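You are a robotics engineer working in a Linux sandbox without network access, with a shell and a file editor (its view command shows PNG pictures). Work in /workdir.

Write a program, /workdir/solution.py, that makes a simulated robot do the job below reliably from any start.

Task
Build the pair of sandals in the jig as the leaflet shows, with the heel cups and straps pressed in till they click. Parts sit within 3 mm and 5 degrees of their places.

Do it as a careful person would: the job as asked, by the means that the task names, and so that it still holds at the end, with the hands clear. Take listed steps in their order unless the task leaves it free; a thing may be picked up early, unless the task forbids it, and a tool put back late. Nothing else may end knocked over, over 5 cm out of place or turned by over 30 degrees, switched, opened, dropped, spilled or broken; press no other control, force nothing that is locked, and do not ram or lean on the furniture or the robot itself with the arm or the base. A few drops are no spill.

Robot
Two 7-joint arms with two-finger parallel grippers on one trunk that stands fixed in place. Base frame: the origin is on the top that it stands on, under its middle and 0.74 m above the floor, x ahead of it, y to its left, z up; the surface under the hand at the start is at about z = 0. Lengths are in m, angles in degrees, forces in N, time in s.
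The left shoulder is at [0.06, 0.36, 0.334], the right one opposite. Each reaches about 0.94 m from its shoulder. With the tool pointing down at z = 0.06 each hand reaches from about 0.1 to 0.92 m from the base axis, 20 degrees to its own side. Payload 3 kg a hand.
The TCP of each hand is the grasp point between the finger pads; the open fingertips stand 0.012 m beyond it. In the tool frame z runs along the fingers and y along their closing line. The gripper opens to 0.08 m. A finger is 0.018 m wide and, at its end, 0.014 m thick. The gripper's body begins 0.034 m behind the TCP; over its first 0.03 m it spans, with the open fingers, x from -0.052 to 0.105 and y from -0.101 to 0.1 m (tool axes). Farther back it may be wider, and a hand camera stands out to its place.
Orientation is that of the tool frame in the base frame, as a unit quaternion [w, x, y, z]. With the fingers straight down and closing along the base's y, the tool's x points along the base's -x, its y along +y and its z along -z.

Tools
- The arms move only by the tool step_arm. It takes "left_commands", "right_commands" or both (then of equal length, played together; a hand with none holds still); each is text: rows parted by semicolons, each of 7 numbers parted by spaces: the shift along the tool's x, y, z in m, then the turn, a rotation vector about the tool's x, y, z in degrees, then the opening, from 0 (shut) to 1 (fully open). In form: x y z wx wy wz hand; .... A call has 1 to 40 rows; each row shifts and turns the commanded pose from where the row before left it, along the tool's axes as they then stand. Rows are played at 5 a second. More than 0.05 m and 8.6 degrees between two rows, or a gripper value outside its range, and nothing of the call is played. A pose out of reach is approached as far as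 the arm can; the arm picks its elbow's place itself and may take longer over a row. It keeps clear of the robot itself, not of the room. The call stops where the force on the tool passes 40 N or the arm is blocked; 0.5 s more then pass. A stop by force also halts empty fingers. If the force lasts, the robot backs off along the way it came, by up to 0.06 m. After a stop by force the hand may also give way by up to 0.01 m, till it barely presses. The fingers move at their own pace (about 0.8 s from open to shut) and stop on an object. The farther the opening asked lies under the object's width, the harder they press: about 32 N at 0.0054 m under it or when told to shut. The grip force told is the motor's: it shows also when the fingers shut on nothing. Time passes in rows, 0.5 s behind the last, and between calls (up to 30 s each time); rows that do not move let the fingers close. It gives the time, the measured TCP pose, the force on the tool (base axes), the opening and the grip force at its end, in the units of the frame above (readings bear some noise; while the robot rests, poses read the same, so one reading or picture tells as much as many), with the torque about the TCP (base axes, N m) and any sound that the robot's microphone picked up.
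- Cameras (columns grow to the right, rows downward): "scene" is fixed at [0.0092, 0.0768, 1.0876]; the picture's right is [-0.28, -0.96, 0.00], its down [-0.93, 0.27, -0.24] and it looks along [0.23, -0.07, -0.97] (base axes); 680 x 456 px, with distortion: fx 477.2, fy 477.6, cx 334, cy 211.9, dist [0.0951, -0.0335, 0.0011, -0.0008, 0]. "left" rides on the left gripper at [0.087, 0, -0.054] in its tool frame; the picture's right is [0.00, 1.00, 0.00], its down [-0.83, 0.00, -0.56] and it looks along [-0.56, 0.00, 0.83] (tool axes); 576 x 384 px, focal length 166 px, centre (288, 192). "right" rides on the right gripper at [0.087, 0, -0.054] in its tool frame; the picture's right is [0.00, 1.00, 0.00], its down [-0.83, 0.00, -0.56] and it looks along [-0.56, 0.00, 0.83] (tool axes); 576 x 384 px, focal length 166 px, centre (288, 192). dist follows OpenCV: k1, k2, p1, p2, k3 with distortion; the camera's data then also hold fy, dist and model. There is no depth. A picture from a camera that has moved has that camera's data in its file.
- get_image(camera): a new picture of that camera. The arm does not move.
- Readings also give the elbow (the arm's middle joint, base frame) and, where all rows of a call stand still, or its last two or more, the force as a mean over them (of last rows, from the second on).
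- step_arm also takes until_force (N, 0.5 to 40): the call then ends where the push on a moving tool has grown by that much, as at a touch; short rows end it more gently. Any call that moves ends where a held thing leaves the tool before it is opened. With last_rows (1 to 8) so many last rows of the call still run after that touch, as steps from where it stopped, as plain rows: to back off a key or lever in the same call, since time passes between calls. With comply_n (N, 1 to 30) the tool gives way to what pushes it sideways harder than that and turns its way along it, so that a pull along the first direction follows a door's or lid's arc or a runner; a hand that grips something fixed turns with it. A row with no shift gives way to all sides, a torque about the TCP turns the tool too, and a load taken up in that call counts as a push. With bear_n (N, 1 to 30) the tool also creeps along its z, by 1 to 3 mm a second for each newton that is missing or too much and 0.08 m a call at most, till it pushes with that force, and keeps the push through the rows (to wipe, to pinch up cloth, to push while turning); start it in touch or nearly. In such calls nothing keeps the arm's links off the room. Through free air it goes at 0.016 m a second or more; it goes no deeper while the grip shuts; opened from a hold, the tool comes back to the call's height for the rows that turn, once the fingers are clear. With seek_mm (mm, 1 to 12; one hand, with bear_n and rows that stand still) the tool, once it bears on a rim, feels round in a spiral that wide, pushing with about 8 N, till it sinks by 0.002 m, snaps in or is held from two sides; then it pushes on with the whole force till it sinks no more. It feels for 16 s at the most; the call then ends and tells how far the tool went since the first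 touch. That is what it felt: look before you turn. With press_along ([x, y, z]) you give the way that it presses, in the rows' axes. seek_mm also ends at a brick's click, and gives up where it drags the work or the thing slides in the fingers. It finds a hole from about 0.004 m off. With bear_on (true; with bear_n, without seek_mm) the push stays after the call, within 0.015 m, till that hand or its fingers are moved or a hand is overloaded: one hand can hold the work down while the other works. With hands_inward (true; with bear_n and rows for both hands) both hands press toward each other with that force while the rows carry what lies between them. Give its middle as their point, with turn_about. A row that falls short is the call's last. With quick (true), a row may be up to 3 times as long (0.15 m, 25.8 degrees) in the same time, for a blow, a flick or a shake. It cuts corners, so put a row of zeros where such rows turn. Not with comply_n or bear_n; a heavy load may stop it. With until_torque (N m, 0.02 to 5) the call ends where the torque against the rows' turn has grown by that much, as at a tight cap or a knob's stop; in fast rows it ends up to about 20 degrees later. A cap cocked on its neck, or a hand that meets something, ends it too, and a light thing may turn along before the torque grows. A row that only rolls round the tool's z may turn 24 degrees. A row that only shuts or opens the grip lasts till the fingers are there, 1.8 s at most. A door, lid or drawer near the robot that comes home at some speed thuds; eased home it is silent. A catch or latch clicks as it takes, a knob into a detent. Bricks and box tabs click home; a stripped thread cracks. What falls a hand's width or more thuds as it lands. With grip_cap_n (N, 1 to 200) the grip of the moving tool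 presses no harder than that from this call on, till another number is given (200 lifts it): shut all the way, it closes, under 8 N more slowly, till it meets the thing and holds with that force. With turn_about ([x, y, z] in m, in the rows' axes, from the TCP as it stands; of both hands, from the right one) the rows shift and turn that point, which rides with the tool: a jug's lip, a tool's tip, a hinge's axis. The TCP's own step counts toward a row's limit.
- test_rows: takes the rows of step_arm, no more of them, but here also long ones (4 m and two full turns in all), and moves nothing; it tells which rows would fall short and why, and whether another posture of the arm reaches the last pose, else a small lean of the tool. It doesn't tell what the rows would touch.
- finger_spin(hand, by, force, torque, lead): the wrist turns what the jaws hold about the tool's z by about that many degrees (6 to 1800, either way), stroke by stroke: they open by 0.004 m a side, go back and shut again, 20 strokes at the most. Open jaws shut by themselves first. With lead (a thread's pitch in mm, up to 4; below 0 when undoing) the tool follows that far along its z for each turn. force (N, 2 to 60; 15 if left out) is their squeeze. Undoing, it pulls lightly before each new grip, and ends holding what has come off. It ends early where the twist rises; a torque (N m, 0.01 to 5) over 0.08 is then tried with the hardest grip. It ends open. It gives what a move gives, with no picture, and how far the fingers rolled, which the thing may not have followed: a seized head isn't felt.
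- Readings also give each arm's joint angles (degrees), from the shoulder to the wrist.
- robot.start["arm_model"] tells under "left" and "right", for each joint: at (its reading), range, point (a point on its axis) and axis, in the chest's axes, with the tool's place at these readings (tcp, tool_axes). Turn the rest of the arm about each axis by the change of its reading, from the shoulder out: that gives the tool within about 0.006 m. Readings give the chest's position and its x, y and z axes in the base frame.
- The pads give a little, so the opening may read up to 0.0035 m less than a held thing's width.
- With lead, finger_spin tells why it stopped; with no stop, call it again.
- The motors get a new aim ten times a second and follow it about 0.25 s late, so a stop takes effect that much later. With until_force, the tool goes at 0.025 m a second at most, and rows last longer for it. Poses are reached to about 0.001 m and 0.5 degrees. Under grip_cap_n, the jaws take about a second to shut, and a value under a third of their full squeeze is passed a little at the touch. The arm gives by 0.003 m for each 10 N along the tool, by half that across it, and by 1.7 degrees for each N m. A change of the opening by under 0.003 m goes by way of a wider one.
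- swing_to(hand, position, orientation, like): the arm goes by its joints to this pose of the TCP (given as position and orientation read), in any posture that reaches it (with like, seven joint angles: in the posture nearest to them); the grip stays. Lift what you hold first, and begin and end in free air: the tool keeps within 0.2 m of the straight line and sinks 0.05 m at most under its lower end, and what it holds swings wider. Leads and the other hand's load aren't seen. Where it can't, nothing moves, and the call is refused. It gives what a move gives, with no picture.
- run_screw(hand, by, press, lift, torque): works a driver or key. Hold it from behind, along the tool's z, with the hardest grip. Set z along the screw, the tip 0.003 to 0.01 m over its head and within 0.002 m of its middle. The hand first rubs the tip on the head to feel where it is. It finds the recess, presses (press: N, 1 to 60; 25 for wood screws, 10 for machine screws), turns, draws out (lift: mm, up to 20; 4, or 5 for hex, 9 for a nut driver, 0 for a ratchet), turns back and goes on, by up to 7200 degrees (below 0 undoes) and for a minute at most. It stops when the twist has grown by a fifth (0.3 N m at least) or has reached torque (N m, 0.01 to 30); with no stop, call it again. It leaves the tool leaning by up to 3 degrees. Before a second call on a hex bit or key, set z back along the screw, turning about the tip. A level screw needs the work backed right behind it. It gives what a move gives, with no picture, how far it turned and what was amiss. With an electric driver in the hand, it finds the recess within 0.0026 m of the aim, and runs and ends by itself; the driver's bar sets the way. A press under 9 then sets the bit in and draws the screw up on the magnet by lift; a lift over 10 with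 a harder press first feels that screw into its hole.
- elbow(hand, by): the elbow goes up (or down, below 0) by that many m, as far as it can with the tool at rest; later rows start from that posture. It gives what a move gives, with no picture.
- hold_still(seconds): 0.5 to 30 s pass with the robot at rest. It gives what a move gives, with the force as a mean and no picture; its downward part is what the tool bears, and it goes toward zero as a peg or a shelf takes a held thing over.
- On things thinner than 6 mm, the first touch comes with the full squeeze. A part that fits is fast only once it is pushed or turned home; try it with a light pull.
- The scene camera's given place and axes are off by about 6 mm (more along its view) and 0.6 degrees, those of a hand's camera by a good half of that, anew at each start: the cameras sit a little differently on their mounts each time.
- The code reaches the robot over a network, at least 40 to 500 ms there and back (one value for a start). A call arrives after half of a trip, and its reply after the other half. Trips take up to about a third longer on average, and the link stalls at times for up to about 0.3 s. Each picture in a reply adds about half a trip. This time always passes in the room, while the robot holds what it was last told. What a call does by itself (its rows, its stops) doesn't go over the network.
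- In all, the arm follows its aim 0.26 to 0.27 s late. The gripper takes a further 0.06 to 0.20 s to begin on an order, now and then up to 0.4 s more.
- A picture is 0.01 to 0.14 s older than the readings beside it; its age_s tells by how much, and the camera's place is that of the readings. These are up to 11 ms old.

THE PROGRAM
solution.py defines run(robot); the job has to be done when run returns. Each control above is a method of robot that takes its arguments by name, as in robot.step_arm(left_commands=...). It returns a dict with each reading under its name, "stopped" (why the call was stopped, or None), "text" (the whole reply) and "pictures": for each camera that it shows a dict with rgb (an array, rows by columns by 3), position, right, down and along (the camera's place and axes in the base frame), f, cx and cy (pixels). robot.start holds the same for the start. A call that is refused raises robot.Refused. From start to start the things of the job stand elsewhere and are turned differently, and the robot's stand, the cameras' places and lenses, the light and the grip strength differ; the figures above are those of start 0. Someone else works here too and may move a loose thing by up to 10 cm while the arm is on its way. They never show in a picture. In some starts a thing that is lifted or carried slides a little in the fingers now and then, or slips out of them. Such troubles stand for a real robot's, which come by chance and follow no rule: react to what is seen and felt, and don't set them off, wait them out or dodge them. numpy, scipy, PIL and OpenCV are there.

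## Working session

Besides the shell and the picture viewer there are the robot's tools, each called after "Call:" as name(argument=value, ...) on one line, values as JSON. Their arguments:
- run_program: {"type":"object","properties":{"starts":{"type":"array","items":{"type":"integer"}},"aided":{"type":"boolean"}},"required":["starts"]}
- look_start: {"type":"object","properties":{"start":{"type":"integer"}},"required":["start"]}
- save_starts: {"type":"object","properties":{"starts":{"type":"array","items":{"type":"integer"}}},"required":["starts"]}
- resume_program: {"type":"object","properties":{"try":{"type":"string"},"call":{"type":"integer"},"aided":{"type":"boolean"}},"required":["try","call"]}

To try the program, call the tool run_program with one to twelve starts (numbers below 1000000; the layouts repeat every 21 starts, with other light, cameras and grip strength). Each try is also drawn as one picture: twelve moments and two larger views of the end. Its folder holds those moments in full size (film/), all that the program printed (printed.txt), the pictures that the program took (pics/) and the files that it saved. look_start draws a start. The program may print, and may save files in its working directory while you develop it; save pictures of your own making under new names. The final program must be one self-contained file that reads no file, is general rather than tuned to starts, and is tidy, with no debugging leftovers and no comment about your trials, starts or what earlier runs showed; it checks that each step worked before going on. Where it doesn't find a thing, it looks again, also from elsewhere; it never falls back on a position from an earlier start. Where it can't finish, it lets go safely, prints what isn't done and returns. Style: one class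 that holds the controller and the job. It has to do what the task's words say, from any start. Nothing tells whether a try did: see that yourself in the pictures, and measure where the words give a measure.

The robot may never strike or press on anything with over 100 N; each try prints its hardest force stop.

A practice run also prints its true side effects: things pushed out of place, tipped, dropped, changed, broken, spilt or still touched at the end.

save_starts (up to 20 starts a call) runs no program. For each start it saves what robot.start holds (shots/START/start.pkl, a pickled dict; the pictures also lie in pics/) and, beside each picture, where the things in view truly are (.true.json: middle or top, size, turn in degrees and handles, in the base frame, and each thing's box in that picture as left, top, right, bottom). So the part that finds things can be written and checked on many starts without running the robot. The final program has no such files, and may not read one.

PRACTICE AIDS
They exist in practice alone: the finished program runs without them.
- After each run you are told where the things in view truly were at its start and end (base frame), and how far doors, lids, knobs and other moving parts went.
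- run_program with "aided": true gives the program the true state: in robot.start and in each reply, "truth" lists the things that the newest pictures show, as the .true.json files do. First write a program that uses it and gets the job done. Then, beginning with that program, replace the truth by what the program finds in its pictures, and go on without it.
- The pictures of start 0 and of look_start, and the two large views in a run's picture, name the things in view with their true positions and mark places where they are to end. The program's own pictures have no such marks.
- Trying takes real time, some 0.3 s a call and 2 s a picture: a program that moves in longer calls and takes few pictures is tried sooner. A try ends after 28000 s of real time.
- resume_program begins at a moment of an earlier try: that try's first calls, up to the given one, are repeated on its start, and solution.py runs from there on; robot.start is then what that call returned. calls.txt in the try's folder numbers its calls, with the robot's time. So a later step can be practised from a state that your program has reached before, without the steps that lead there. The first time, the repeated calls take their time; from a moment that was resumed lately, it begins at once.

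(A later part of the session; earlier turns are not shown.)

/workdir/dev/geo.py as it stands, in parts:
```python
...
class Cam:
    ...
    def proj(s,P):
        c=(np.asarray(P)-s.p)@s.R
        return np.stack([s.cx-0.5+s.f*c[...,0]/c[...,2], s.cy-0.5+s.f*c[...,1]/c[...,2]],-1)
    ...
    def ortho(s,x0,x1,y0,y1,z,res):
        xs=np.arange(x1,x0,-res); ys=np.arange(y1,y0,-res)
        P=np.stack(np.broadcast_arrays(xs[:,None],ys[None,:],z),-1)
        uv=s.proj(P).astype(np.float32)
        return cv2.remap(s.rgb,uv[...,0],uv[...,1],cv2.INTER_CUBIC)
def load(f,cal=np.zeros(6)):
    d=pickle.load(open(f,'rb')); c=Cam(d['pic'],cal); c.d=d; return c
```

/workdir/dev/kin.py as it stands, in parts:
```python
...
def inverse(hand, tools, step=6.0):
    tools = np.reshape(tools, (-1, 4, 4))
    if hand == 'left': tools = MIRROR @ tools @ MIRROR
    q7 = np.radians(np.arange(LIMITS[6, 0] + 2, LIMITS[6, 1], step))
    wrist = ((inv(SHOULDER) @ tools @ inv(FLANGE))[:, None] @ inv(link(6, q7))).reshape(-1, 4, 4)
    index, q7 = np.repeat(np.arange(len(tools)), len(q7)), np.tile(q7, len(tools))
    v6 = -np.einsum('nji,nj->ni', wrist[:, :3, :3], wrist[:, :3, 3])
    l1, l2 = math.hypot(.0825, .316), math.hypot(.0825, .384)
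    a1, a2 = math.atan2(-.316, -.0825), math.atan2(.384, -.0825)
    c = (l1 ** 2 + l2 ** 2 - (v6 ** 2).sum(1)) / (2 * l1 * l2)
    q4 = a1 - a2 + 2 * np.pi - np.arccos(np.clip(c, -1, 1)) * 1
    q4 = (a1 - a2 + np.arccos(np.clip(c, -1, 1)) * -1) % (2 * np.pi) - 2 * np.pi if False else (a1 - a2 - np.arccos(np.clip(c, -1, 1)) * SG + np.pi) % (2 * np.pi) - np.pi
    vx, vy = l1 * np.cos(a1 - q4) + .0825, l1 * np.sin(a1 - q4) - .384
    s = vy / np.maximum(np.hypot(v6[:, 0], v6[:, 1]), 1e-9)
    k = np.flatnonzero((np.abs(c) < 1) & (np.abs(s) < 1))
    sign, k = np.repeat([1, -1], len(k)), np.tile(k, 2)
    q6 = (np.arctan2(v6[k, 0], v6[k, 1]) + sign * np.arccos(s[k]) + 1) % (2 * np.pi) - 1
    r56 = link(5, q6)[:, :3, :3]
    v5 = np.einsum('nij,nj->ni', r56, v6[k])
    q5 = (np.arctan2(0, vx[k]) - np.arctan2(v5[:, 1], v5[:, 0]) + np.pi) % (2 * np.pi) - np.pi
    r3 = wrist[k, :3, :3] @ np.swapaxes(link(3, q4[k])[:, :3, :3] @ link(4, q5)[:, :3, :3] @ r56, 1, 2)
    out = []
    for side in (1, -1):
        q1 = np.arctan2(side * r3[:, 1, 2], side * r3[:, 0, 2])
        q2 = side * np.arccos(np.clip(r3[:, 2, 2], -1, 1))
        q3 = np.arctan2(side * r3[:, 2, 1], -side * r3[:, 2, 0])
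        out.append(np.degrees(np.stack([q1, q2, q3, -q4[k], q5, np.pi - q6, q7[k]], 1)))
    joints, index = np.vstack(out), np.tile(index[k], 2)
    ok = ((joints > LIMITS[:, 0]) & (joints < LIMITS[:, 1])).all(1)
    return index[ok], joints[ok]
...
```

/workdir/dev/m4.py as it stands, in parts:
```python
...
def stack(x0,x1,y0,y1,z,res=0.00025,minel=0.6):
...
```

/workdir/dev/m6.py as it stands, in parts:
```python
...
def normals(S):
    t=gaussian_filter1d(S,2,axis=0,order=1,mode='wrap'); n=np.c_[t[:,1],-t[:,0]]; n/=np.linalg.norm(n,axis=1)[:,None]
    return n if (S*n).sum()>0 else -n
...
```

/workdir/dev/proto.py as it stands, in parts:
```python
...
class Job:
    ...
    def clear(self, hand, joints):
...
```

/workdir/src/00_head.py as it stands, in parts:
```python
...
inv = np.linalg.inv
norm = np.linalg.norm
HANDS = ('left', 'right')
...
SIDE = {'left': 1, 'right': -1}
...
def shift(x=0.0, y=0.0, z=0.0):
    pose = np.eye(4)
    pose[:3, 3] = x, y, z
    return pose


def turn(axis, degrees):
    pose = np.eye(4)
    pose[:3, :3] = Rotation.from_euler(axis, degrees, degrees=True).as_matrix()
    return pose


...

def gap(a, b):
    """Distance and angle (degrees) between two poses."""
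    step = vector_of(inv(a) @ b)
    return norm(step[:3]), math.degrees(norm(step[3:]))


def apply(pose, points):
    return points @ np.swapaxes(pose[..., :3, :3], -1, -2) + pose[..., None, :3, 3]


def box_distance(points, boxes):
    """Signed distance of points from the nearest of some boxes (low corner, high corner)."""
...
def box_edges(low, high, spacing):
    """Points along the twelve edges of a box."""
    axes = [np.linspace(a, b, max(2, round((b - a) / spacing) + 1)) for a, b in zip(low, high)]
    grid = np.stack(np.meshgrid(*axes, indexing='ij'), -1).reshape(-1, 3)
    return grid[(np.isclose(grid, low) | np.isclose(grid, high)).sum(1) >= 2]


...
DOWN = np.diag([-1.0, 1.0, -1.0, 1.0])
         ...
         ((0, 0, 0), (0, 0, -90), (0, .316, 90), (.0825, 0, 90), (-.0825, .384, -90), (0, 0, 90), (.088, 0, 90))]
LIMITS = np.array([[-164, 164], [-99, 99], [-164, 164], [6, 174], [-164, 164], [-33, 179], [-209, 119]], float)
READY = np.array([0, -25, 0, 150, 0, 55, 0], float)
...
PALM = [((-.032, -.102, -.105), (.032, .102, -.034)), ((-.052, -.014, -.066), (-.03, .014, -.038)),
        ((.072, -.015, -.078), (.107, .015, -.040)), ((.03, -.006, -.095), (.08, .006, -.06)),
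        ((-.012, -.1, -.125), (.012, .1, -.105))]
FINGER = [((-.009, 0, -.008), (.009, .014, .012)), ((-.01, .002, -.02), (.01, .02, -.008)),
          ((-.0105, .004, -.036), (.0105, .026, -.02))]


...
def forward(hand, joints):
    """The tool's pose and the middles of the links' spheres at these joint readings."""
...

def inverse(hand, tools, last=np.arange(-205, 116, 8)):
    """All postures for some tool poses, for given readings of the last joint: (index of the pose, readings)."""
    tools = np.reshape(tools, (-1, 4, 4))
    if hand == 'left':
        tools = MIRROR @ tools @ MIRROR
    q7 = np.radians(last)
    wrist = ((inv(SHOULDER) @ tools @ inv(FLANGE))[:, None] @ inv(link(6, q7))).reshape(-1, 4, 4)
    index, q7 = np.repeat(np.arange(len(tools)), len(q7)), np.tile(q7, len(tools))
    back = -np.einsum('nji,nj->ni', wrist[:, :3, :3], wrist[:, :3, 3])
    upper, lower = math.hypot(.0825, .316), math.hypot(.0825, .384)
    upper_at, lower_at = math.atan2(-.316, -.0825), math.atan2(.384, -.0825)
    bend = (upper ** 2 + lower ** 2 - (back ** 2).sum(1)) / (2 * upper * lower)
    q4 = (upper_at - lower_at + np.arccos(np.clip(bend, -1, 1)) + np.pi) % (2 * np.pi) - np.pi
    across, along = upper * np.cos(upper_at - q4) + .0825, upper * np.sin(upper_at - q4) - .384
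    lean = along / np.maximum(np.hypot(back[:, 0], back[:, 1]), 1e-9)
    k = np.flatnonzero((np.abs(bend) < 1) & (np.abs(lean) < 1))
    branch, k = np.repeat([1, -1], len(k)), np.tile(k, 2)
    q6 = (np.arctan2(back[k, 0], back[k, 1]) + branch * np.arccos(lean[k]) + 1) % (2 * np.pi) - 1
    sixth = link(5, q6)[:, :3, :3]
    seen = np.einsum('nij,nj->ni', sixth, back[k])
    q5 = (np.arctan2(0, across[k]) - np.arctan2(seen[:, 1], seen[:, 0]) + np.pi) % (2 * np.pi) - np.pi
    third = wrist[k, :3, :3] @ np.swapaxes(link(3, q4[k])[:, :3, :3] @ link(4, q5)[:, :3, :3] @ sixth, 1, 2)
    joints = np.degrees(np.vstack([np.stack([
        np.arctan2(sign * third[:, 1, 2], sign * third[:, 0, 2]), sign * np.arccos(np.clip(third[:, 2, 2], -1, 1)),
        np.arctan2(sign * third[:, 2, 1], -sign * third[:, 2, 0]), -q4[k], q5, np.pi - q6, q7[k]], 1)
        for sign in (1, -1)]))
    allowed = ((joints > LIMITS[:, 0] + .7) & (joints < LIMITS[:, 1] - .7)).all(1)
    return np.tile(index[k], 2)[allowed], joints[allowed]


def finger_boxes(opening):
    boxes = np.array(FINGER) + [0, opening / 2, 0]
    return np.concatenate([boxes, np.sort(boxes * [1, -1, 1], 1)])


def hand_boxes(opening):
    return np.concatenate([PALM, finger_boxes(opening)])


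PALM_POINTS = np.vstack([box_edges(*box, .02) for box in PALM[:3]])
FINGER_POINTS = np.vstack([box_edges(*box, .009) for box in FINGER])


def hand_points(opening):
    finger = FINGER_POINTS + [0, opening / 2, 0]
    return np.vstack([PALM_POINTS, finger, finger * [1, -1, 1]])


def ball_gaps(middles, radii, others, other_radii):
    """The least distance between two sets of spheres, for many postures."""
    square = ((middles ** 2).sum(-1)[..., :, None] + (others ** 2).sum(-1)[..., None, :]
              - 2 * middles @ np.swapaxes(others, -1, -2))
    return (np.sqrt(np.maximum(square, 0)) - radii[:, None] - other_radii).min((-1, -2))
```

Call:
run_program(starts=[8], aided=true)

```text
start 8: the program ran to its end; ended at 398 s after 137 calls; force stops 0; side effects: none; picture: runs/012_start8/film.png
truly, at the start (base frame, m): left sandal outsole middle [0.412, 0.365, 0.02], turned 0.0 degrees; left sandal midsole middle [0.412, 0.17, 0.022], turned 0.0 degrees; left sandal footbed middle [0.412, 0.268, 0.02], turned 0.0 degrees; heel cushion middle [0.252, 0.145, 0.021], turned -90.0 degrees; right sandal outsole middle [0.412, -0.385, 0.02], turned 0.0 degrees; right sandal midsole middle [0.412, -0.19, 0.022], turned 0.0 degrees; right sandal footbed middle [0.412, -0.288, 0.02], turned 0.0 degrees; heel cushion middle [0.252, -0.165, 0.021], turned -90.0 degrees; heel cup middle [0.169, -0.01, 0.025], turned -167.0 degrees; instep strap middle [0.174, 0.193, 0.01], turned -74.0 degrees; toe strap middle [0.243, 0.427, 0.023], turned 93.0 degrees; heel cup middle [0.188, -0.289, 0.025], turned 19.0 degrees; instep strap middle [0.189, -0.147, 0.03], turned -130.0 degrees; toe strap middle [0.242, -0.484, 0.023], turned 118.0 degrees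; sandal leaflet middle [0.637, -0.01, 0.133], turned -90.0 degrees; sandal jig middle [0.367, -0.01, 0.03], turned -90.0 degrees
truly, at the end (base frame, m): left sandal outsole middle [0.412, 0.365, 0.02], turned 0.0 degrees; left sandal midsole middle [0.412, 0.17, 0.022], turned 0.0 degrees; left sandal footbed middle [0.412, 0.268, 0.02], turned 0.0 degrees; heel cushion middle [0.252, 0.145, 0.021], turned -90.0 degrees; right sandal outsole middle [0.412, -0.385, 0.02], turned 0.0 degrees; right sandal midsole middle [0.412, -0.19, 0.022], turned 0.0 degrees; right sandal footbed middle [0.412, -0.288, 0.02], turned 0.0 degrees; heel cup middle [0.169, -0.01, 0.025], turned -167.0 degrees; instep strap middle [0.174, 0.193, 0.01], turned -74.0 degrees; toe strap middle [0.243, 0.427, 0.023], turned 93.0 degrees; heel cup middle [0.188, -0.289, 0.025], turned 19.0 degrees; instep strap middle [0.189, -0.147, 0.03], turned -130.0 degrees; toe strap middle [0.242, -0.484, 0.023], turned 118.0 degrees; sandal board middle [0.367, -0.01, 0.015], turned -90.0 degrees; sandal jig middle [0.367, -0.01, 0.03], turned -90.0 degrees; white sock tub middle [0.267, 0.683, 0.023], turned -90.0 degrees
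133 536
real 246 s, cpu 10 s
```

```bash
cd /workdir && cat > dev/a1.py <<'EOF'
exec(open('src/00_head.py').read()); exec(open('dev/proto.py').read())
import glob
class R: start=pickle.load(open('shots/8/start.pkl','rb'))
j=Job(R); j.state['left_joint angles']=READY+[-30,0,0,0,0,0,0]
log=pickle.load(open(sorted(glob.glob('runs/*/swings.pkl'))[-1],'rb'))
np.set_printoptions(suppress=True,linewidth=200)
ok=[l for l in log if l[2] is not None]; print(len(log),len(ok))
dq=np.array([np.abs(l[2]-l[1]).max() for l in ok]); print('dq pct',np.percentile(dq,[10,50,75,90,95,100]).round(1), 'stops',[l[3] for l in ok if l[3]])
print('pose err',np.percentile([l[4][0]*1e3 for l in ok],[50,90,100]).round(2))
print('accepted clear',np.sort([j.clear('right',l[2][None])[0] for l in ok])[:14].round(3))
for l in ok:
    if np.abs(l[2]-l[1]).max()>20: print('far',l[0].round(),l[1].round(),l[2].round())
for a,q,r,m,_ in log:
    if r is None: print(a.round(),q.round(),'%.3f %.3f'%(j.clear('right',q[None])[0],j.clear('right',np.linspace(a,q,30)).min()),m[:14])
EOF
python3 dev/a1.py | head -90
```

```text
133 128
dq pct [ 0.3  1.2  2.3  3.3  3.7 10.1] stops []
pose err [0.5  0.78 1.27]
accepted clear [-0.003 -0.001  0.001  0.002  0.002  0.004  0.006  0.007  0.007  0.008  0.009  0.012  0.018  0.019]
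[   1.  -18.  -20.  165.   17.   47. -141.] [ 125.  -24.  -71.  171.  133.  -28. -205.] -0.000 -0.000 it found no wa
[   5.   32.   58.  122.  -16.   93. -133.] [ -16.  -43.   62.  166.  -99.  -29. -101.] 0.011 0.011 it found no wa
[ 27. -65.  21. 172.  20.  73.  98.] [ 54.  30.  24.  99. -40. 105. 115.] 0.029 0.029 it found no wa
[-38.  71. 100. 155. -53. 102. -78.] [-38.  50.  91. 166. -76.  53. -13.] -0.002 -0.002 it found no wa
[-62. -11.  55. 165. 150.  14.  57.] [ 51. -17. -31. 172. 135. -30. -61.] 0.010 0.009 it found no wa
```

```bash
cd /workdir && cat > /tmp/f.py <<'EOF'
import sys; sys.path.insert(0,'dev')
exec(open('src/00_head.py').read())
from geo import *
import json,glob
cal=np.load('dev/cal1r.npy')
c=load('runs/006_start1/ins180.pkl',cal); L=c.d['last']
T=forward('right',L['right_joint angles'])[0]
CAM=np.eye(4); CAM[:3,:3]=c.R0; CAM[:3,3]=c.p0
M=shift(.087,0,-.054); M[:3,:3]=np.array([[0,1,0],[-.8266,0,-.5628],[-.5628,0,.8266]]).T
print((inv(T)@CAM).round(4))
T=CAM@inv(M)
ims=[]
for x in (.009,):
    ys=np.arange(.03,.08,.0001); zs=np.arange(-.04,.02,.0001)
    P=np.stack(np.broadcast_arrays(x,ys[None,:],zs[:,None]),-1); uv=c.proj(apply(T,P)).astype(np.float32)
    im=cv2.remap(c.rgb,uv[...,0],uv[...,1],cv2.INTER_CUBIC)[...,::-1]; im=(255*(im/255.)**.6).astype(np.uint8).copy()
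    for y in range(0,500,50): cv2.line(im,(y,0),(y,600),(0,255,0) if y!=100 else (0,0,255),1)
    for z in range(0,600,50): cv2.line(im,(0,z),(500,z),(0,255,0) if z!=400 else (0,0,255),1)
    ims.append(im)
c=load('runs/006_start1/cal00.pkl',cal)
c=load('runs/007_start8/cu3.pkl',cal*0); o=c.ortho(.2,.55,-.45,-.1,.017,.35/600)[:600,:600,::-1]; ims.append(o)
cv2.imwrite('v/a.png',np.hstack(ims))
for s in range(20):
    th={}
    for f in glob.glob('shots/%d/pics/*.true.json'%s):
        for t in json.load(open(f))['things']: th[(t['name'],tuple(t['centre']))]=t
    J=np.array([t['centre'] for t in th.values() if t['name']=='sandal jig'][0])*[1,1,0]
    print(s,J[:2],[(t['name'][-9:],(np.array(t['centre'])-J).round(3).tolist()[:2],t['size'],t['yaw']) if s==1 else (t['name'][-9:],*(np.array(t['centre'])-J).round(2).tolist()[:2],int(t['yaw'])) for t in th.values() if not any(k in t['name'] for k in('sole','bed','heel','strap','jig','board'))])
EOF
python3 /tmp/f.py | cut -c1-420
```

```text
[[-1.500e-03 -8.267e-01 -5.626e-01  8.690e-02]
 [ 1.000e+00 -2.000e-04 -2.300e-03 -2.000e-04]
 [ 1.800e-03 -5.626e-01  8.267e-01 -5.320e-02]
 [ 0.000e+00  0.000e+00  0.000e+00  1.000e+00]]
0 [ 0.367 -0.11 ] [('l leaflet', 0.28, 0.01, -91)]
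1 [ 0.367 -0.01 ] [('l leaflet', [0.272, 0.008], [0.42, 0.193, 0.265], -91.0)]Traceback (most recent call last):
  File "/tmp/f.py", line 27, in <module>
    J=np.array([t['centre'] for t in th.values() if t['name']=='sandal jig'][0])*[1,1,0]
               ~~~~~~~~~~~~~~~~~~~~~~~~~~~~~~~~~~~~~~~~~~~~~~~~~~~~~~~~~~~~~^^^
IndexError: list index out of range
```

View /workdir/v/a.png

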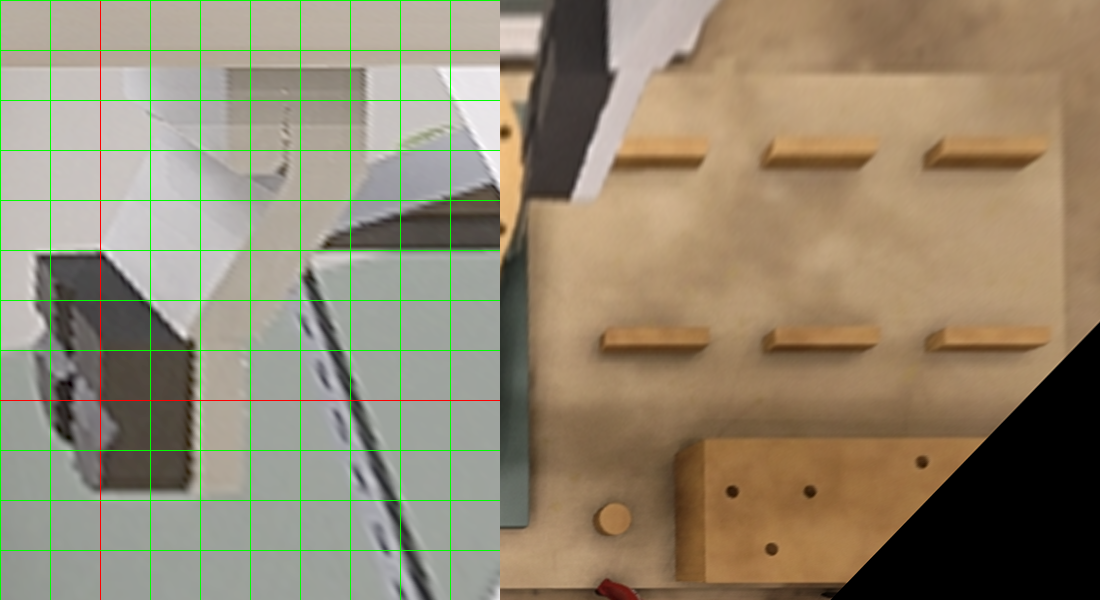

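```bash
cd /workdir && cat > dev/layouts.py <<'EOF'
import json,glob,numpy as np
def things(s):
    th={}
    for f in sorted(glob.glob('shots/%d/pics/*.true.json'%s)):
        for t in json.load(open(f))['things']: th[(t['name'],tuple(t['centre']))]=t
    th=list(th.values())
    for t in th:
        if t['name'] in('sandal jig','sandal board'): return np.array(t['centre'])*[1,1,0],th
if __name__=='__main__':
  for s in range(20):
    J,th=things(s)
    print(s,J[:2],[(t['name'][-9:],*(np.array(t['centre'])-J).round(2).tolist()[:2],int(t['yaw'])) for t in th if not any(k in t['name'] for k in('sole','bed','heel','strap','jig','board'))])
    print('    ',' | '.join('%s %.3f %.3f z%.3f y%d t%d'%(t['name'].replace('heel ','')[:3],*t['centre'],t['yaw'],t['tilt']) for t in th if 'cup' in t['name'] or 'strap' in t['name']))
EOF
python3 dev/layouts.py | cut -c1-260
```

```text
0 [ 0.367 -0.11 ] [('l leaflet', 0.28, 0.01, -91)]
     cup 0.185 0.177 z0.025 y-174 t0 | ins 0.166 0.259 z0.010 y-131 t90 | toe 0.436 0.333 z0.023 y83 t0 | cup 0.193 -0.343 z0.027 y108 t19 | ins 0.193 -0.195 z0.015 y0 t79 | toe 0.383 -0.574 z0.023 y6 t0
1 [ 0.367 -0.01 ] [('l leaflet', 0.27, 0.01, -91)]
     cup 0.184 0.213 z0.025 y-31 t0 | ins 0.198 0.008 z0.016 y0 t82 | toe 0.255 0.473 z0.023 y-15 t0 | cup 0.209 -0.477 z0.025 y-113 t0 | ins 0.181 -0.099 z0.010 y-92 t90 | toe 0.191 -0.347 z0.023 y175 t0Traceback (most recent call last):
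  File "/workdir/dev/layouts.py", line 11, in <module>
    J,th=things(s)
    ^^^^
TypeError: cannot unpack non-iterable NoneType object
```

```bash
cd /workdir && ls shots/2/pics; python3 - <<'EOF'
import json,glob
for f in sorted(glob.glob('shots/2/pics/*.true.json')): print(f,[(t['name'],t['centre']) for t in json.load(open(f))['things']])
s=open('dev/layouts.py').read()
s=s.replace("if __name__","    for t in th:\n        if t['name']=='left sandal midsole': return (np.array(t['centre'])-[.045,.18,0])*[1,1,0],th\n        if t['name']=='right sandal midsole': return (np.array(t['centre'])-[.045,-.18,0])*[1,1,0],th\nif __name__")
open('dev/layouts.py','w').write(s)
EOF
python3 dev/layouts.py | cut -c1-260 | tail -36
```

```text
000_left.json
000_left.png
000_left.true.json
000_right.json
000_right.png
000_right.true.json
000_scene.json
000_scene.png
000_scene.true.json
shots/2/pics/000_left.true.json [('left sandal outsole', [0.412, 0.365, 0.02]), ('left sandal midsole', [0.412, 0.17, 0.022]), ('left sandal footbed', [0.412, 0.268, 0.02]), ('heel cushion', [0.252, 0.145, 0.021]), ('right sandal outsole', [0.412, -0.386, 0.02]), ('right sandal midsole', [0.412, -0.191, 0.022]), ('right sandal footbed', [0.412, -0.288, 0.02]), ('heel cushion', [0.252, -0.165, 0.021]), ('heel cup', [0.212, 0.458, 0.025]), ('instep strap', [0.328, 0.498, 0.01]), ('toe strap', [0.178, 0.378, 0.01]), ('heel cup', [0.163, -0.126, 0.025]), ('instep strap', [0.179, -0.223, 0.01]), ('toe strap', [0.189, -0.413, 0.013]), ('sandal leaflet', [0.643, -0.016, 0.133])]
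shots/2/pics/000_right.true.json [('left sandal outsole', [0.412, 0.365, 0.02]), ('left sandal midsole', [0.412, 0.17, 0.022]), ('left sandal footbed', [0.412, 0.268, 0.02]), ('heel cushion', [0.252, 0.145, 0.021]), ('right sandal outsole', [0.412, -0.386, 0.02]), ('right sandal midsole', [0.412, -0.191, 0.022]), ('right sandal footbed', [0.412, -0.288, 0.02]), ('heel cushion', [0.252, -0.165, 0.021]), ('heel cup', [0.212, 0.458, 0.025]), ('instep strap', [0.328, 0.498, 0.01]), ('toe strap', [0.178, 0.378, 0.01]), ('heel cup', [0.163, -0.126, 0.025]), ('instep strap', [0.179, -0.223, 0.01]), ('toe strap', [0.189, -0.413, 0.013]), ('sandal leaflet', [0.643, -0.016, 0.133])]
shots/2/pics/000_scene.true.json [('left sandal outsole', [0.412, 0.365, 0.02]), ('left sandal midsole', [0.412, 0.17, 0.022]), ('left sandal footbed', [0.412, 0.268, 0.02]), ('heel cushion', [0.252, 0.145, 0.021]), ('right sandal outsole', [0.412, -0.386, 0.02]), ('right sandal midsole', [0.412, -0.191, 0.022]), ('right sandal footbed', [0.412, -0.288, 0.02]), ('heel cushion', [0.252, -0.165, 0.021]), ('heel cup', [0.212, 0.458, 0.025]), ('instep strap', [0.328, 0.498, 0.01]), ('toe strap', [0.178, 0.378, 0.01]), ('heel cup', [0.163, -0.126, 0.025]), ('instep strap', [0.179, -0.223, 0.01]), ('toe strap', [0.189, -0.413, 0.013]), ('sandal leaflet', [0.643, -0.016, 0.133])]
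2 [ 0.367 -0.01 ] [('l leaflet', 0.28, -0.01, -91)]
     cup 0.212 0.458 z0.025 y-114 t0 | ins 0.328 0.498 z0.010 y51 t90 | toe 0.178 0.378 z0.010 y-10 t90 | cup 0.163 -0.126 z0.025 y102 t0 | ins 0.179 -0.223 z0.010 y-68 t90 | toe 0.189 -0.413 z0.013 y180 t76
3 [ 0.367 -0.11 ] [('l leaflet', 0.27, 0.0, -90)]
     cup 0.167 -0.132 z0.025 y-92 t0 | ins 0.174 -0.032 z0.010 y102 t90 | toe 0.199 0.341 z0.023 y157 t0 | cup 0.197 -0.573 z0.025 y-69 t0 | ins 0.132 -0.176 z0.010 y-7 t90 | toe 0.147 -0.451 z0.023 y121 t0
4 [0.367 0.09 ] []
     cup 0.157 0.452 z0.025 y48 t0 | ins 0.389 0.545 z0.030 y-133 t1 | toe 0.185 0.204 z0.015 y-11 t93 | cup 0.377 -0.368 z0.025 y-151 t0 | ins 0.183 -0.209 z0.030 y83 t1 | toe 0.172 -0.286 z0.023 y-32 t0
5 [0.367 0.09 ] [('l leaflet', 0.27, -0.02, -91)]
     cup 0.184 0.092 z0.025 y62 t0 | ins 0.306 0.534 z0.015 y116 t94 | cup 0.315 -0.395 z0.025 y-159 t0 | ins 0.132 -0.135 z0.010 y-30 t90 | toe 0.195 -0.019 z0.016 y0 t99
6 [ 0.367 -0.01 ] [('l leaflet', 0.27, 0.0, -90)]
     cup 0.186 0.309 z0.025 y-50 t0 | ins 0.202 0.019 z0.030 y178 t1 | toe 0.185 0.146 z0.024 y-131 t176 | cup 0.182 -0.176 z0.025 y-149 t0 | ins 0.325 -0.489 z0.010 y105 t90
7 [ 0.367 -0.06 ] [('l leaflet', 0.28, -0.02, -90)]
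     cup 0.162 0.070 z0.025 y133 t0 | ins 0.172 0.202 z0.010 y-32 t90 | toe 0.221 0.402 z0.015 y-129 t94 | cup 0.465 -0.517 z0.025 y12 t0 | ins 0.147 -0.139 z0.010 y-51 t90
8 [ 0.367 -0.01 ] [('l leaflet', 0.27, 0.0, -90)]
     cup 0.169 -0.010 z0.025 y-167 t0 | ins 0.174 0.193 z0.010 y-74 t90 | toe 0.243 0.427 z0.023 y93 t0 | cup 0.188 -0.289 z0.025 y19 t0 | ins 0.189 -0.147 z0.030 y-130 t1 | toe 0.242 -0.484 z0.023 y118 t0
9 [ 0.367 -0.06 ] [('l leaflet', 0.28, 0.02, -91)]
     cup 0.153 0.001 z0.020 y78 t90 | ins 0.170 0.272 z0.010 y-101 t90 | toe 0.229 0.397 z0.011 y76 t92 | cup 0.173 -0.043 z0.025 y146 t0 | ins 0.169 -0.172 z0.010 y-86 t90 | toe 0.285 -0.478 z0.029 y-180 t11
10 [ 0.367 -0.11 ] [('l leaflet', 0.27, 0.0, -90)]
     cup 0.175 0.179 z0.025 y-90 t0 | ins 0.167 0.037 z0.010 y-15 t90 | toe 0.176 0.285 z0.010 y-85 t90 | cup 0.153 -0.095 z0.025 y-85 t0 | ins 0.253 -0.591 z0.010 y121 t90 | toe 0.166 -0.483 z0.023 y-52 t0
11 [0.367 0.09 ] [('l leaflet', 0.28, 0.01, -89)]
     cup 0.184 0.415 z0.025 y166 t0 | ins 0.182 0.113 z0.010 y14 t90 | toe 0.225 0.565 z0.023 y67 t0 | cup 0.174 -0.076 z0.025 y12 t0 | ins 0.155 -0.241 z0.010 y144 t90 | toe 0.138 -0.166 z0.010 y175 t90
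12 [0.367 0.09 ] [('l leaflet', 0.27, 0.0, -90)]
     ins 0.180 0.335 z0.010 y-130 t90 | toe 0.159 0.487 z0.023 y-14 t0 | cup 0.363 -0.385 z0.025 y-63 t0 | ins 0.191 -0.263 z0.020 y0 t49 | toe 0.154 -0.065 z0.023 y36 t0
13 [0.367 0.09 ] [('l leaflet', 0.27, 0.01, -91)]
     cup 0.251 0.320 z0.036 y0 t0 | ins 0.195 0.134 z0.015 y0 t77 | toe 0.189 0.299 z0.023 y28 t179 | cup 0.233 -0.367 z0.025 y-129 t0 | ins 0.157 -0.112 z0.010 y124 t90 | toe 0.191 -0.005 z0.023 y30 t0
14 [ 0.367 -0.11 ] [('l leaflet', 0.27, 0.0, -90)]
     cup 0.152 0.081 z0.025 y-148 t0 | ins 0.183 -0.071 z0.010 y-86 t90 | toe 0.214 0.355 z0.023 y114 t0 | cup 0.194 -0.202 z0.025 y142 t0 | ins 0.239 -0.565 z0.030 y-41 t1 | toe 0.178 -0.544 z0.023 y11 t0
15 [ 0.367 -0.01 ] [('l leaflet', 0.27, 0.0, -90)]
     cup 0.181 0.403 z0.025 y119 t0 | ins 0.201 0.480 z0.010 y-32 t90 | cup 0.183 -0.290 z0.020 y71 t90 | ins 0.176 -0.112 z0.010 y-63 t90 | toe 0.181 -0.178 z0.023 y-30 t0
16 [0.367 0.04 ] [('l leaflet', 0.27, -0.05, -88)]
     cup 0.176 0.157 z0.025 y166 t0 | ins 0.165 0.058 z0.010 y87 t90 | toe 0.183 0.383 z0.023 y34 t0 | cup 0.443 -0.416 z0.025 y113 t0 | ins 0.224 -0.395 z0.011 y-122 t92 | toe 0.149 -0.164 z0.023 y-54 t0
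17 [ 0.367 -0.11 ] [('l leaflet', 0.28, 0.01, -89)]
     cup 0.205 -0.167 z0.028 y-178 t17 | ins 0.140 0.024 z0.010 y-41 t90 | toe 0.155 0.187 z0.023 y124 t0 | cup 0.414 -0.581 z0.025 y161 t0 | ins 0.276 -0.589 z0.010 y114 t90 | toe 0.169 -0.466 z0.010 y72 t90
18 [ 0.367 -0.11 ] [('l leaflet', 0.27, 0.11, -89)]
     cup 0.174 -0.158 z0.025 y162 t0 | ins 0.228 0.341 z0.011 y79 t91 | toe 0.349 0.346 z0.023 y119 t0 | cup 0.179 -0.085 z0.025 y-106 t0 | ins 0.306 -0.567 z0.015 y111 t94
19 [ 0.317 -0.01 ] [('l leaflet', 0.27, -0.14, -90)]
     cup 0.201 0.220 z0.036 y0 t0 | ins 0.153 0.122 z0.015 y38 t93 | toe 0.121 0.228 z0.010 y150 t90 | cup 0.222 -0.464 z0.025 y90 t0 | ins 0.121 -0.116 z0.010 y99 t90 | toe 0.110 -0.196 z0.023 y-112 t0
```

```bash
cd /workdir && python3 - <<'EOF'
s=open('src/00_head.py').read()
s=s.replace("""FINGER = [((-.009, 0, -.008), (.009, .014, .012)), ((-.01, .002, -.02), (.01, .02, -.008)),
          ((-.0105, .004, -.036), (.0105, .026, -.02))]
""","""FINGER = [((-.009, 0, 0), (.009, .016, .012)), ((-.0095, 0, -.011), (.0095, .021, 0)),
          ((-.0105, .001, -.036), (.0105, .0265, -.011))]
WIDEST = .08
LENS = shift(.087, 0, -.054) @ turn('y', -34.25) @ turn('z', 90)
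""")
s=s.replace("[-33, 179], [-209, 119]]","[-20, 175], [-204, 114]]").replace("[[-164, 164], [-99, 99], [-164, 164], [6, 174], [-164, 164],","[[-160, 160], [-96, 96], [-160, 160], [10, 173], [-160, 160],")
s=s.replace("((joints > LIMITS[:, 0] + .7) & (joints < LIMITS[:, 1] - .7))","((joints > LIMITS[:, 0]) & (joints < LIMITS[:, 1]))")
s=s.replace("last=np.arange(-205, 116, 8)","last=np.arange(-203, 114, 8)")
a=s.index("def finger_boxes"); b=s.index("def ball_gaps")
s=s[:a]+'''def hand_boxes(opening):
    finger = np.array(FINGER) + [0, opening / 2, 0]
    return np.concatenate([PALM, finger, np.sort(finger * [1, -1, 1], 1)])


def hand_distance(points, opening):
    """How far points (tool frame; one set for each opening) are from the hand."""
    folded = np.array(points, np.float32)
    folded[..., 1] = np.abs(folded[..., 1]) - np.asarray(opening)[..., None] / 2
    return np.minimum(box_distance(points, PALM), box_distance(folded, FINGER))


PALM_POINTS = np.vstack([box_edges(*box, .026) for box in PALM[:3]])
FINGER_POINTS = np.vstack([box_edges(*box, .013) for box in FINGER])
HAND_POINTS = np.vstack([PALM_POINTS, FINGER_POINTS, FINGER_POINTS * [1, -1, 1]])
HAND_SPREAD = np.repeat([(0, 0, 0), (0, .5, 0), (0, -.5, 0)], [len(PALM_POINTS)] + 2 * [len(FINGER_POINTS)], 0)


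def hand_points(opening):
    return HAND_POINTS + HAND_SPREAD * np.asarray(opening)[..., None, None]


'''+s[b:]
s=s.replace('''def gap(a, b):''','''def frames(origin, y, z):
    """Poses from their origins and their y and z axes."""
    origin, y, z = np.broadcast_arrays(origin, y, z)
    poses = np.zeros(origin.shape[:-1] + (4, 4))
    poses[..., :3, :] = np.stack([np.cross(y, z), y, z, origin], -1)
    poses[..., 3, 3] = 1
    return poses


def unit(vectors):
    return vectors / np.maximum(norm(vectors, axis=-1, keepdims=True), 1e-12)


def gap(a, b):''')
open('src/00_head.py','w').write(s)
EOF
cat > src/10_things.py <<'EOF'


# ---------------------------------------------------------------- the kit (x to the toes, z up; left sandal)

MM = .001
OUTLINE = MM * np.array([
    (-92.8, -4.8), (-92, -8.5), (-90.5, -13.5), (-87.9, -19.2), (-85.6, -22), (-79.7, -25.9), (-74.7, -27.6),
    (-65.8, -28.1), (-51.8, -27.7), (-44.8, -26.3), (-36.8, -24.1), (-29.8, -22.8), (-15.8, -21), (-8.7, -20.8),
    (-2.6, -22.1), (4.4, -25), (13.4, -29.3), (25.3, -36.4), (29.2, -38.1), (35.1, -39.2), (48.2, -39.7),
    (56.2, -39), (61.2, -37.4), (71.1, -33.1), (77, -29.7), (83.2, -25.7), (88.2, -20.8), (90.3, -17.9),
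    (92.5, -13), (92.6, 6), (92.1, 8), (89.7, 12.1), (83.3, 18.5), (75.3, 24.2), (64.4, 30.9), (56.3, 34.9),
    (50.3, 36.7), (42.3, 38.4), (31.3, 39.3), (24.2, 38.4), (14.2, 36.2), (5.2, 33.6), (-1.8, 31), (-10.8, 28.8),
    (-21.8, 27.7), (-30.8, 27.1), (-52.7, 28), (-66.8, 27.6), (-73.8, 26.7), (-79.8, 24.4), (-85.5, 20.8),
    (-88.2, 17.1), (-90.6, 12), (-92.5, 5)])
PEG_HOLES = MM * np.array([(-84.1, -.7, 3.05), (-53.6, -21.2, 3.05), (-53.6, 19.8, 3.05), (11, 29.2, 3.25),
                           (11, -21.8, 3.25), (51.7, 29.4, 3.25), (51.7, -32.7, 3.25)])
CUSHION_HOLE = MM * np.array([-63, -.7, 14])
PEG = .0183
SOLES = {'outsole': .006, 'midsole': .009, 'footbed': .005}
PEGGED = ('heel cup', 'instep strap', 'toe strap')
STEPS = (*SOLES, 'cushion', *PEGGED)
SEATS = {'outsole': ('jig', 0, .0527, .021), 'midsole': ('outsole', 0, 0, .006), 'footbed': ('midsole', 0, 0, .009),
         'cushion': ('footbed', -.063, -.0007, 0), 'heel cup': ('footbed', -.06605, -.0007, .005),
         'instep strap': ('footbed', .011, .0037, .005), 'toe strap': ('footbed', .0517, -.00165, .005)}
TINTS = {'jig': (.4, .4, .4), 'outsole': (-.4, -.4, -.4), 'midsole': (0, .3, .8), 'footbed': (1, .2, -1.1),
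         'cushion': (.5, .5, -1), 'heel cup': (.75, -2.4, 1.05), 'instep strap': (1, -.8, -.2),
         'toe strap': (-1, .2, .8)}    # the colour weights that fall across each thing's outline


def both_sides(boxes):
    boxes = np.array(boxes, float)
    return np.concatenate([boxes, np.sort(boxes * [1, -1, 1], 1)])


# The bench in the jig's frame, whose origin lies on the table: the table, the board, the jig's plate, then on
# both sides a rack, the soles' two rails and a cushion's stand. Beyond it lies what the arms keep out of.
BENCH = np.concatenate([
    [((-2, -2, -1), (2, 2, 0)), ((-.155, -.43, -.01), (.155, .43, .009)), ((-.12, -.105, 0), (.12, .105, .021))],
    both_sides([((-.151, .19, 0), (-.074, .42, .029)), ((-.018, .148, 0), (-.01, .408, .017)),
                ((.09, .148, 0), (.098, .408, .017)), ((-.123, .147, 0), (-.107, .163, .017))])])
BEYOND = [((.36, -2, -1), (2, 2, 2)), ((-2, -2, -1), (2, -.63, 2)), ((-2, .585, -1), (2, 2, .05)),
          ((-2, .76, -1), (2, 2, .3))]
PINS = both_sides([((x - .003, .0497 + y, .02), (x + .003, .0557 + y, .05)) for x, y in MM * np.array(
    [(85.3, -27.8), (85.3, 21.7), (30.5, -41.6), (30.5, 42.9), (-89, -23.1), (-89, 22.4)])])
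BENCH_BALLS = np.vstack([[(*pin.mean(0)[:2], z, .003) for pin in PINS for z in (.03, .039, .047)]]
                        + [[(*p, 0) for p in box_edges(*box, .03) if p[2] > .02] for box in BENCH[2:]
                           if box[1, 2] > .02])


def room_distance(points):
    """How far points (jig frame) are from the bench, the leaning leaflet and the room around them."""
    x, y, z = np.moveaxis(points, -1, 0)
    leaflet = np.maximum(np.maximum(.94 * (.168 + .36 * z - x), z - .27), np.abs(y) - .38)
    nearest = np.minimum(box_distance(points, BEYOND), np.minimum(leaflet, z - .029))
    low = z < .07
    nearest[low] = np.minimum(box_distance(points[low], np.concatenate([BENCH, BEYOND])), leaflet[low])
    return nearest


def ring(x, y, radius, z, corners=12):
    angles = np.linspace(0, 2 * np.pi, corners, endpoint=False)
    return np.c_[x + radius * np.cos(angles), y + radius * np.sin(angles), np.full(corners, z)]


def solid_edges(sections):
    """The edges of a solid swept through cross-sections, as rows of start, end and the two faces' normals."""
    after = np.roll(sections, -1, 1)
    sides = unit(np.cross(after[:-1] + after[1:] - sections[:-1] - sections[1:],
                          sections[1:] + after[1:] - sections[:-1] - after[:-1]))
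    sides *= np.sign(((sections[:-1] - sections[:-1].mean(1, keepdims=True)) * sides).sum((1, 2)))[:, None, None]
    caps = [np.broadcast_to(unit((sections[i] - sections[j]).mean(0)), (1,) + sections.shape[1:])
            for i, j in ((0, 1), (-1, -2))]
    faces = np.concatenate([caps[0], sides, caps[1]])
    return np.concatenate([np.stack([sections[:-1], sections[1:], sides, np.roll(sides, 1, 1)], 2),
                           np.stack([sections, after, faces[:-1], faces[1:]], 2)]).reshape(-1, 4, 3)


def line_edges(loop, hollow=False):
    """The edges of a loop on a top face; they show from every side above it."""
    after = np.roll(loop, -1, 0)
    outward = unit(np.cross(after - loop, (0, 0, 1)))
    outward *= np.sign(((loop - loop.mean(0)) * outward).sum()) * (-1 if hollow else 1)
    return np.stack([loop, after, outward * .01 + (0, 0, 1), outward * .01 - (0, 0, 1)], 1)


def along(edges, spacing):
    """Evenly spaced points on edges, and the edge that each lies on."""
    counts = np.maximum(1, np.round(norm(edges[:, 1] - edges[:, 0], axis=1) / spacing)).astype(int)
    index = np.repeat(np.arange(len(edges)), counts)
    share = np.concatenate([(np.arange(count) + .5) / count for count in counts])[:, None]
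    return edges[index, 0] * (1 - share) + edges[index, 1] * share, index


def thinned(points, spacing):
    """The points that are left where none may be nearer to another than this."""
    tree, keep = cKDTree(points), np.ones(len(points), bool)
    for i, point in enumerate(points):
        if keep[i]:
            keep[tree.query_ball_point(point, spacing)] = False
            keep[i] = True
    return points[keep]


def make_model(kind, edges, skin=(), solids=(), pegs=(), spacing=.0015):
    """A thing's shape: sampled edges to fit to pictures, and points on its skin to keep the hands off."""
    posts = [np.array([ring(x, y, .0023, 0), ring(x, y, .0023, .003 - PEG), ring(x, y, .001, -PEG)]) for x, y in pegs]
    every = np.concatenate([edges] + [solid_edges(post) for post in posts])
    points, index = along(every, spacing)
    body = np.vstack([points[index < len(edges)], np.reshape(skin, (-1, 3))])
    tips = np.reshape([(x, y, -PEG) for x, y in pegs], (-1, 3))
    fine = np.vstack([tips, body, points[index >= len(edges)]])
    return SimpleNamespace(
        kind=kind, points=points, tangents=unit(every[index, 1] - every[index, 0]), faces=every[index, 2:],
        on_peg=index >= len(edges), solids=list(solids), posts=posts, tips=tips, tint=np.array(TINTS[kind]),
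        body=thinned(body, .006), cloud=thinned(fine, .005 if pegs else .009), fine=thinned(fine, .0015),
        middle=(body.min(0) + body.max(0)) / 2)


def swept_model(kind, solids, pegs):
    skin = [along(np.stack([solid, np.roll(solid, -1, 1)], 2).reshape(-1, 2, 3), .002)[0] for solid in solids]
    return make_model(kind, np.concatenate([solid_edges(solid) for solid in solids]), np.vstack(skin), solids, pegs)


def grasps_round(model, middle, closing, depths, cost):
    """Grasps that close along an axis on a point, coming from all round that axis."""
    first = unit(np.cross(closing, (1, 0, 0) if abs(closing[0]) < .9 else (0, 1, 0)))
    angles = np.radians(np.arange(0, 360, 15))[:, None]
    ways = first * np.cos(angles) + np.cross(closing, first) * np.sin(angles)
    for depth in depths:
        for tool in frames(middle - ways * (.002 + depth), closing, ways):
            yield from grasps_at(model, tool, cost + 800 * depth)


def grasps_at(model, tool, cost, reach=.04):
    """The grasp at a tool pose, centred on what lies between the pads, with the camera to either side."""
    x, y, z = (local := apply(inv(tool), model.fine)).T
    between = (np.abs(x) < .009) & (np.abs(y) < reach) & (z < .012) & (z > -.016)
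    held = np.sort(y[between & (z > -.008)])
    if len(held) < 6:
        return
    if np.abs(held).min() < .004 and np.diff(held).max() > .012 and model.kind in PEGGED:
        held = held[np.abs(held) < .007]
    width, centre = held[-1] - held[0], (held[0] + held[-1]) / 2
    opening = min(width + .014, WIDEST - .001)
    local = local - (0, centre, 0)
    passing = np.concatenate([local + (0, 0, back) for back in (0, .01, .02, .035)])
    if hand_distance(passing, opening).min() > .0025 and hand_distance(local, width).min() > -.0008:
        for flip in (0, 180):
            yield tool @ shift(y=centre) @ turn('z', flip), width, opening, cost


def with_grasps(model, *sets):
    tools, widths, openings, costs = map(np.array, zip(*(grasp for grasps in sets for grasp in grasps)))
    model.grasps = SimpleNamespace(tools=tools, widths=widths, openings=openings, costs=costs)
    return model


def strap_model(kind, span, height):
    """An arched band on two flanged feet, each with a peg."""
    angles = np.linspace(0, np.pi, 400)
    arch = np.c_[0 * angles, span * np.sign(np.cos(angles)) * np.abs(np.cos(angles)) ** .77,
                 .0023 + (height - .0023) * np.abs(np.sin(angles)) ** .77]
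    length = np.r_[0, np.cumsum(norm(np.diff(arch, axis=0), axis=1))]
    arch = np.stack([np.interp(np.linspace(0, length[-1], 25), length, axis) for axis in arch.T], 1)
    outward = unit(np.cross(np.gradient(arch, axis=0), (1, 0, 0)))
    corners = ((1, 1), (-1, 1), (-1, -1), (1, -1))
    band = np.stack([arch + (.01 * a, 0, 0) + outward * .0015 * b for a, b in corners], 1)
    feet = [np.array([[(.0097 * a, y + .004 * b, z) for a, b in corners] for z in (0, .0023)]) for y in (span, -span)]
    model = swept_model(kind, [band] + feet, [(0, span), (0, -span)])
    model.top = arch[12] + (0, 0, .0015)
    across = [grasps_round(model, arch[i], np.array([1.0, 0, 0]), (0, .004), 2.5 * abs(i - 12))
              for i in range(3, 22, 3)]
    pinches = [grasps_round(model, arch[i], outward[i], (.003, .006), cost)
               for i, cost in ((3, 15), (4, 20), (6, 40), (10, 30), (12, 20), (14, 30), (18, 40), (20, 20), (21, 15))]
    spans = [grasps_at(model, shift(z=.0165) @ turn('y', lean) @ DOWN, 25) for lean in (0,)]
    return with_grasps(model, *across, *pinches, *spans)


def cup_model():
    """A wall bent to a U, highest at the back, on three pegs."""
    angles = np.radians(np.arange(0, 91, 15))
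    half = np.r_[np.c_[2 - 20.15 * np.cos(angles), 20.45 * np.sin(angles), 0 * angles],
                 [(x, 20.5, 0) for x in (5.5, 9, 12.4, 15.9, 19.3)]]
    line = MM * np.r_[half[:0:-1] * (1, -1, 1), half]
    heights = MM * np.array([32.1, 31.4, 30.5, 29.7, 28.9, 26.4, 23.9, 22.6, 21.6, 19.1, 15.5, 11.9])
    rise = np.r_[heights[:0:-1], heights][:, None] * (0, 0, 1)
    outward = unit(np.cross((0, 0, 1), np.gradient(line, axis=0)))
    wall = np.stack([line + outward * .00215 * a + rise * b for a, b in ((1, 0), (1, 1), (-1, 1), (-1, 0))], 1)
    model = swept_model('heel cup', [wall], [(-.018, 0), (.0124, .0205), (.0124, -.0205)])
    model.top = np.array([-.013, 0, .0321])
    across = [grasps_round(model, MM * np.array(point), np.array([0, 1.0, 0]), (0, .004), 0)
              for point in ((4, 0, 14), (7, 0, 10))]
    pinches = [grasps_round(model, line[i] + rise[i] - (0, 0, .009), outward[i], (0, .003), 30)
               for i in (4, 7, 9, 11, 13, 15, 18)]
    edgeways = [grasps_round(model, line[i] + rise[i] / 2, np.array([0, 0, 1.0]), (0,), 60) for i in (6, 8, 14, 16)]
    return with_grasps(model, *across, *pinches, *edgeways)


def sole_model(kind, side):
    """A flat sole with its holes, gripped across the waist."""
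    mirror, thickness = (1, SIDE[side], 1), SOLES[kind]
    bottom = np.c_[OUTLINE, np.zeros(len(OUTLINE))] * mirror
    top = bottom + (0, 0, thickness)
    holes = np.r_[PEG_HOLES, [CUSHION_HOLE] * (kind == 'footbed') or np.zeros((0, 3))] * mirror
    rim = line_edges(top) if kind == 'footbed' else solid_edges(np.array([bottom, top]))[len(top):]
    edges = np.concatenate([rim] + [line_edges(ring(*hole, thickness, 14 if hole[2] < .01 else 36), True)
                                    for hole in holes])
    skin = [bottom] + [top * (1, share, 1) for share in (-.6, -.2, .2, .6)]
    model = make_model(kind, edges, np.vstack(skin), spacing=.002)
    model.outline, model.top = top, np.array([0, 0, thickness])
    return with_grasps(model, *(
        grasps_at(model, shift(-.018, .003 * SIDE[side], .012 + tips) @ turn('z', 5.5 * SIDE[side]) @ DOWN, cost)
        for tips, cost in ((-.0015, 0), (.002, 40))))


def cushion_model():
    top = ring(0, 0, .013, .008, 36)
    model = make_model('cushion', solid_edges(np.array([top * (1, 1, 0), top]))[36:], top * (.4, .4, 1))
    model.outline, model.top = top, np.array([0, 0, .008])
    return with_grasps(model, *(grasps_at(model, shift(z=.0145) @ turn('z', yaw) @ DOWN, 0)
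                                for yaw in range(0, 180, 20)))


def jig_model():
    """The jig's dark plate with its two light footprints."""
    prints = [np.c_[(OUTLINE + (0, .0527)) * (1, side), np.full(len(OUTLINE), .021)] for side in (1, -1)]
    plate = np.array([(.1192 * a, .1042 * b, .021) for a, b in ((1, 1), (-1, 1), (-1, -1), (1, -1))])
    model = make_model('jig', np.concatenate([line_edges(loop) for loop in prints] + [line_edges(plate, True)]),
                       spacing=.004)
    model.prints, model.outline = prints, plate
    return model


def make_models():
    """The model of each thing, under its kind and the sandal's side."""
    shared = [cushion_model(), cup_model(), strap_model('instep strap', .0255, .0397),
              strap_model('toe strap', .0311, .0266)]
    models = {(model.kind, side): model for model in shared for side in HANDS}
    return models | {(kind, side): sole_model(kind, side) for kind in SOLES for side in HANDS}
EOF
cat > /tmp/t.py <<'EOF'
import time
exec(open('src/00_head.py').read()+open('src/10_things.py').read())
print(LENS.round(4), len(HAND_POINTS), len(BENCH_BALLS))
t=time.time(); M=make_models(); J=jig_model(); print(time.time()-t)
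for k,m in M.items():
    if k[1]=='left':
        g=m.grasps; print(k,len(m.points),len(m.body),len(m.cloud),len(m.fine),len(g.tools), dict(zip(*[a.tolist() for a in np.unique((g.widths*1e3).round(),return_counts=True)])))
EOF
python3 /tmp/t.py
```

```text
[[ 0.     -0.8266 -0.5628  0.087 ]
 [ 1.      0.      0.      0.    ]
 [ 0.     -0.5628  0.8266 -0.054 ]
 [ 0.      0.      0.      1.    ]] 144 110
4.680388689041138
('cushion', 'left') 144 28 16 90 18 {26.0: 18}
('heel cup', 'left') 1682 89 162 937 370 {4.0: 4, 5.0: 64, 6.0: 12, 7.0: 28, 8.0: 32, 9.0: 8, 10.0: 4, 29.0: 4, 30.0: 24, 31.0: 24, 45.0: 166}
('instep strap', 'left') 1558 84 120 979 722 {4.0: 100, 5.0: 108, 6.0: 16, 7.0: 36, 8.0: 88, 20.0: 372, 54.0: 2}
('toe strap', 'left') 1514 62 116 950 728 {3.0: 8, 4.0: 80, 5.0: 64, 6.0: 24, 7.0: 48, 8.0: 32, 9.0: 64, 11.0: 24, 16.0: 4, 17.0: 8, 20.0: 370, 65.0: 2}
('outsole', 'left') 564 211 97 664 4 {50.0: 4}
('midsole', 'left') 564 212 139 664 4 {50.0: 4}
('footbed', 'left') 367 154 95 521 4 {50.0: 4}
```

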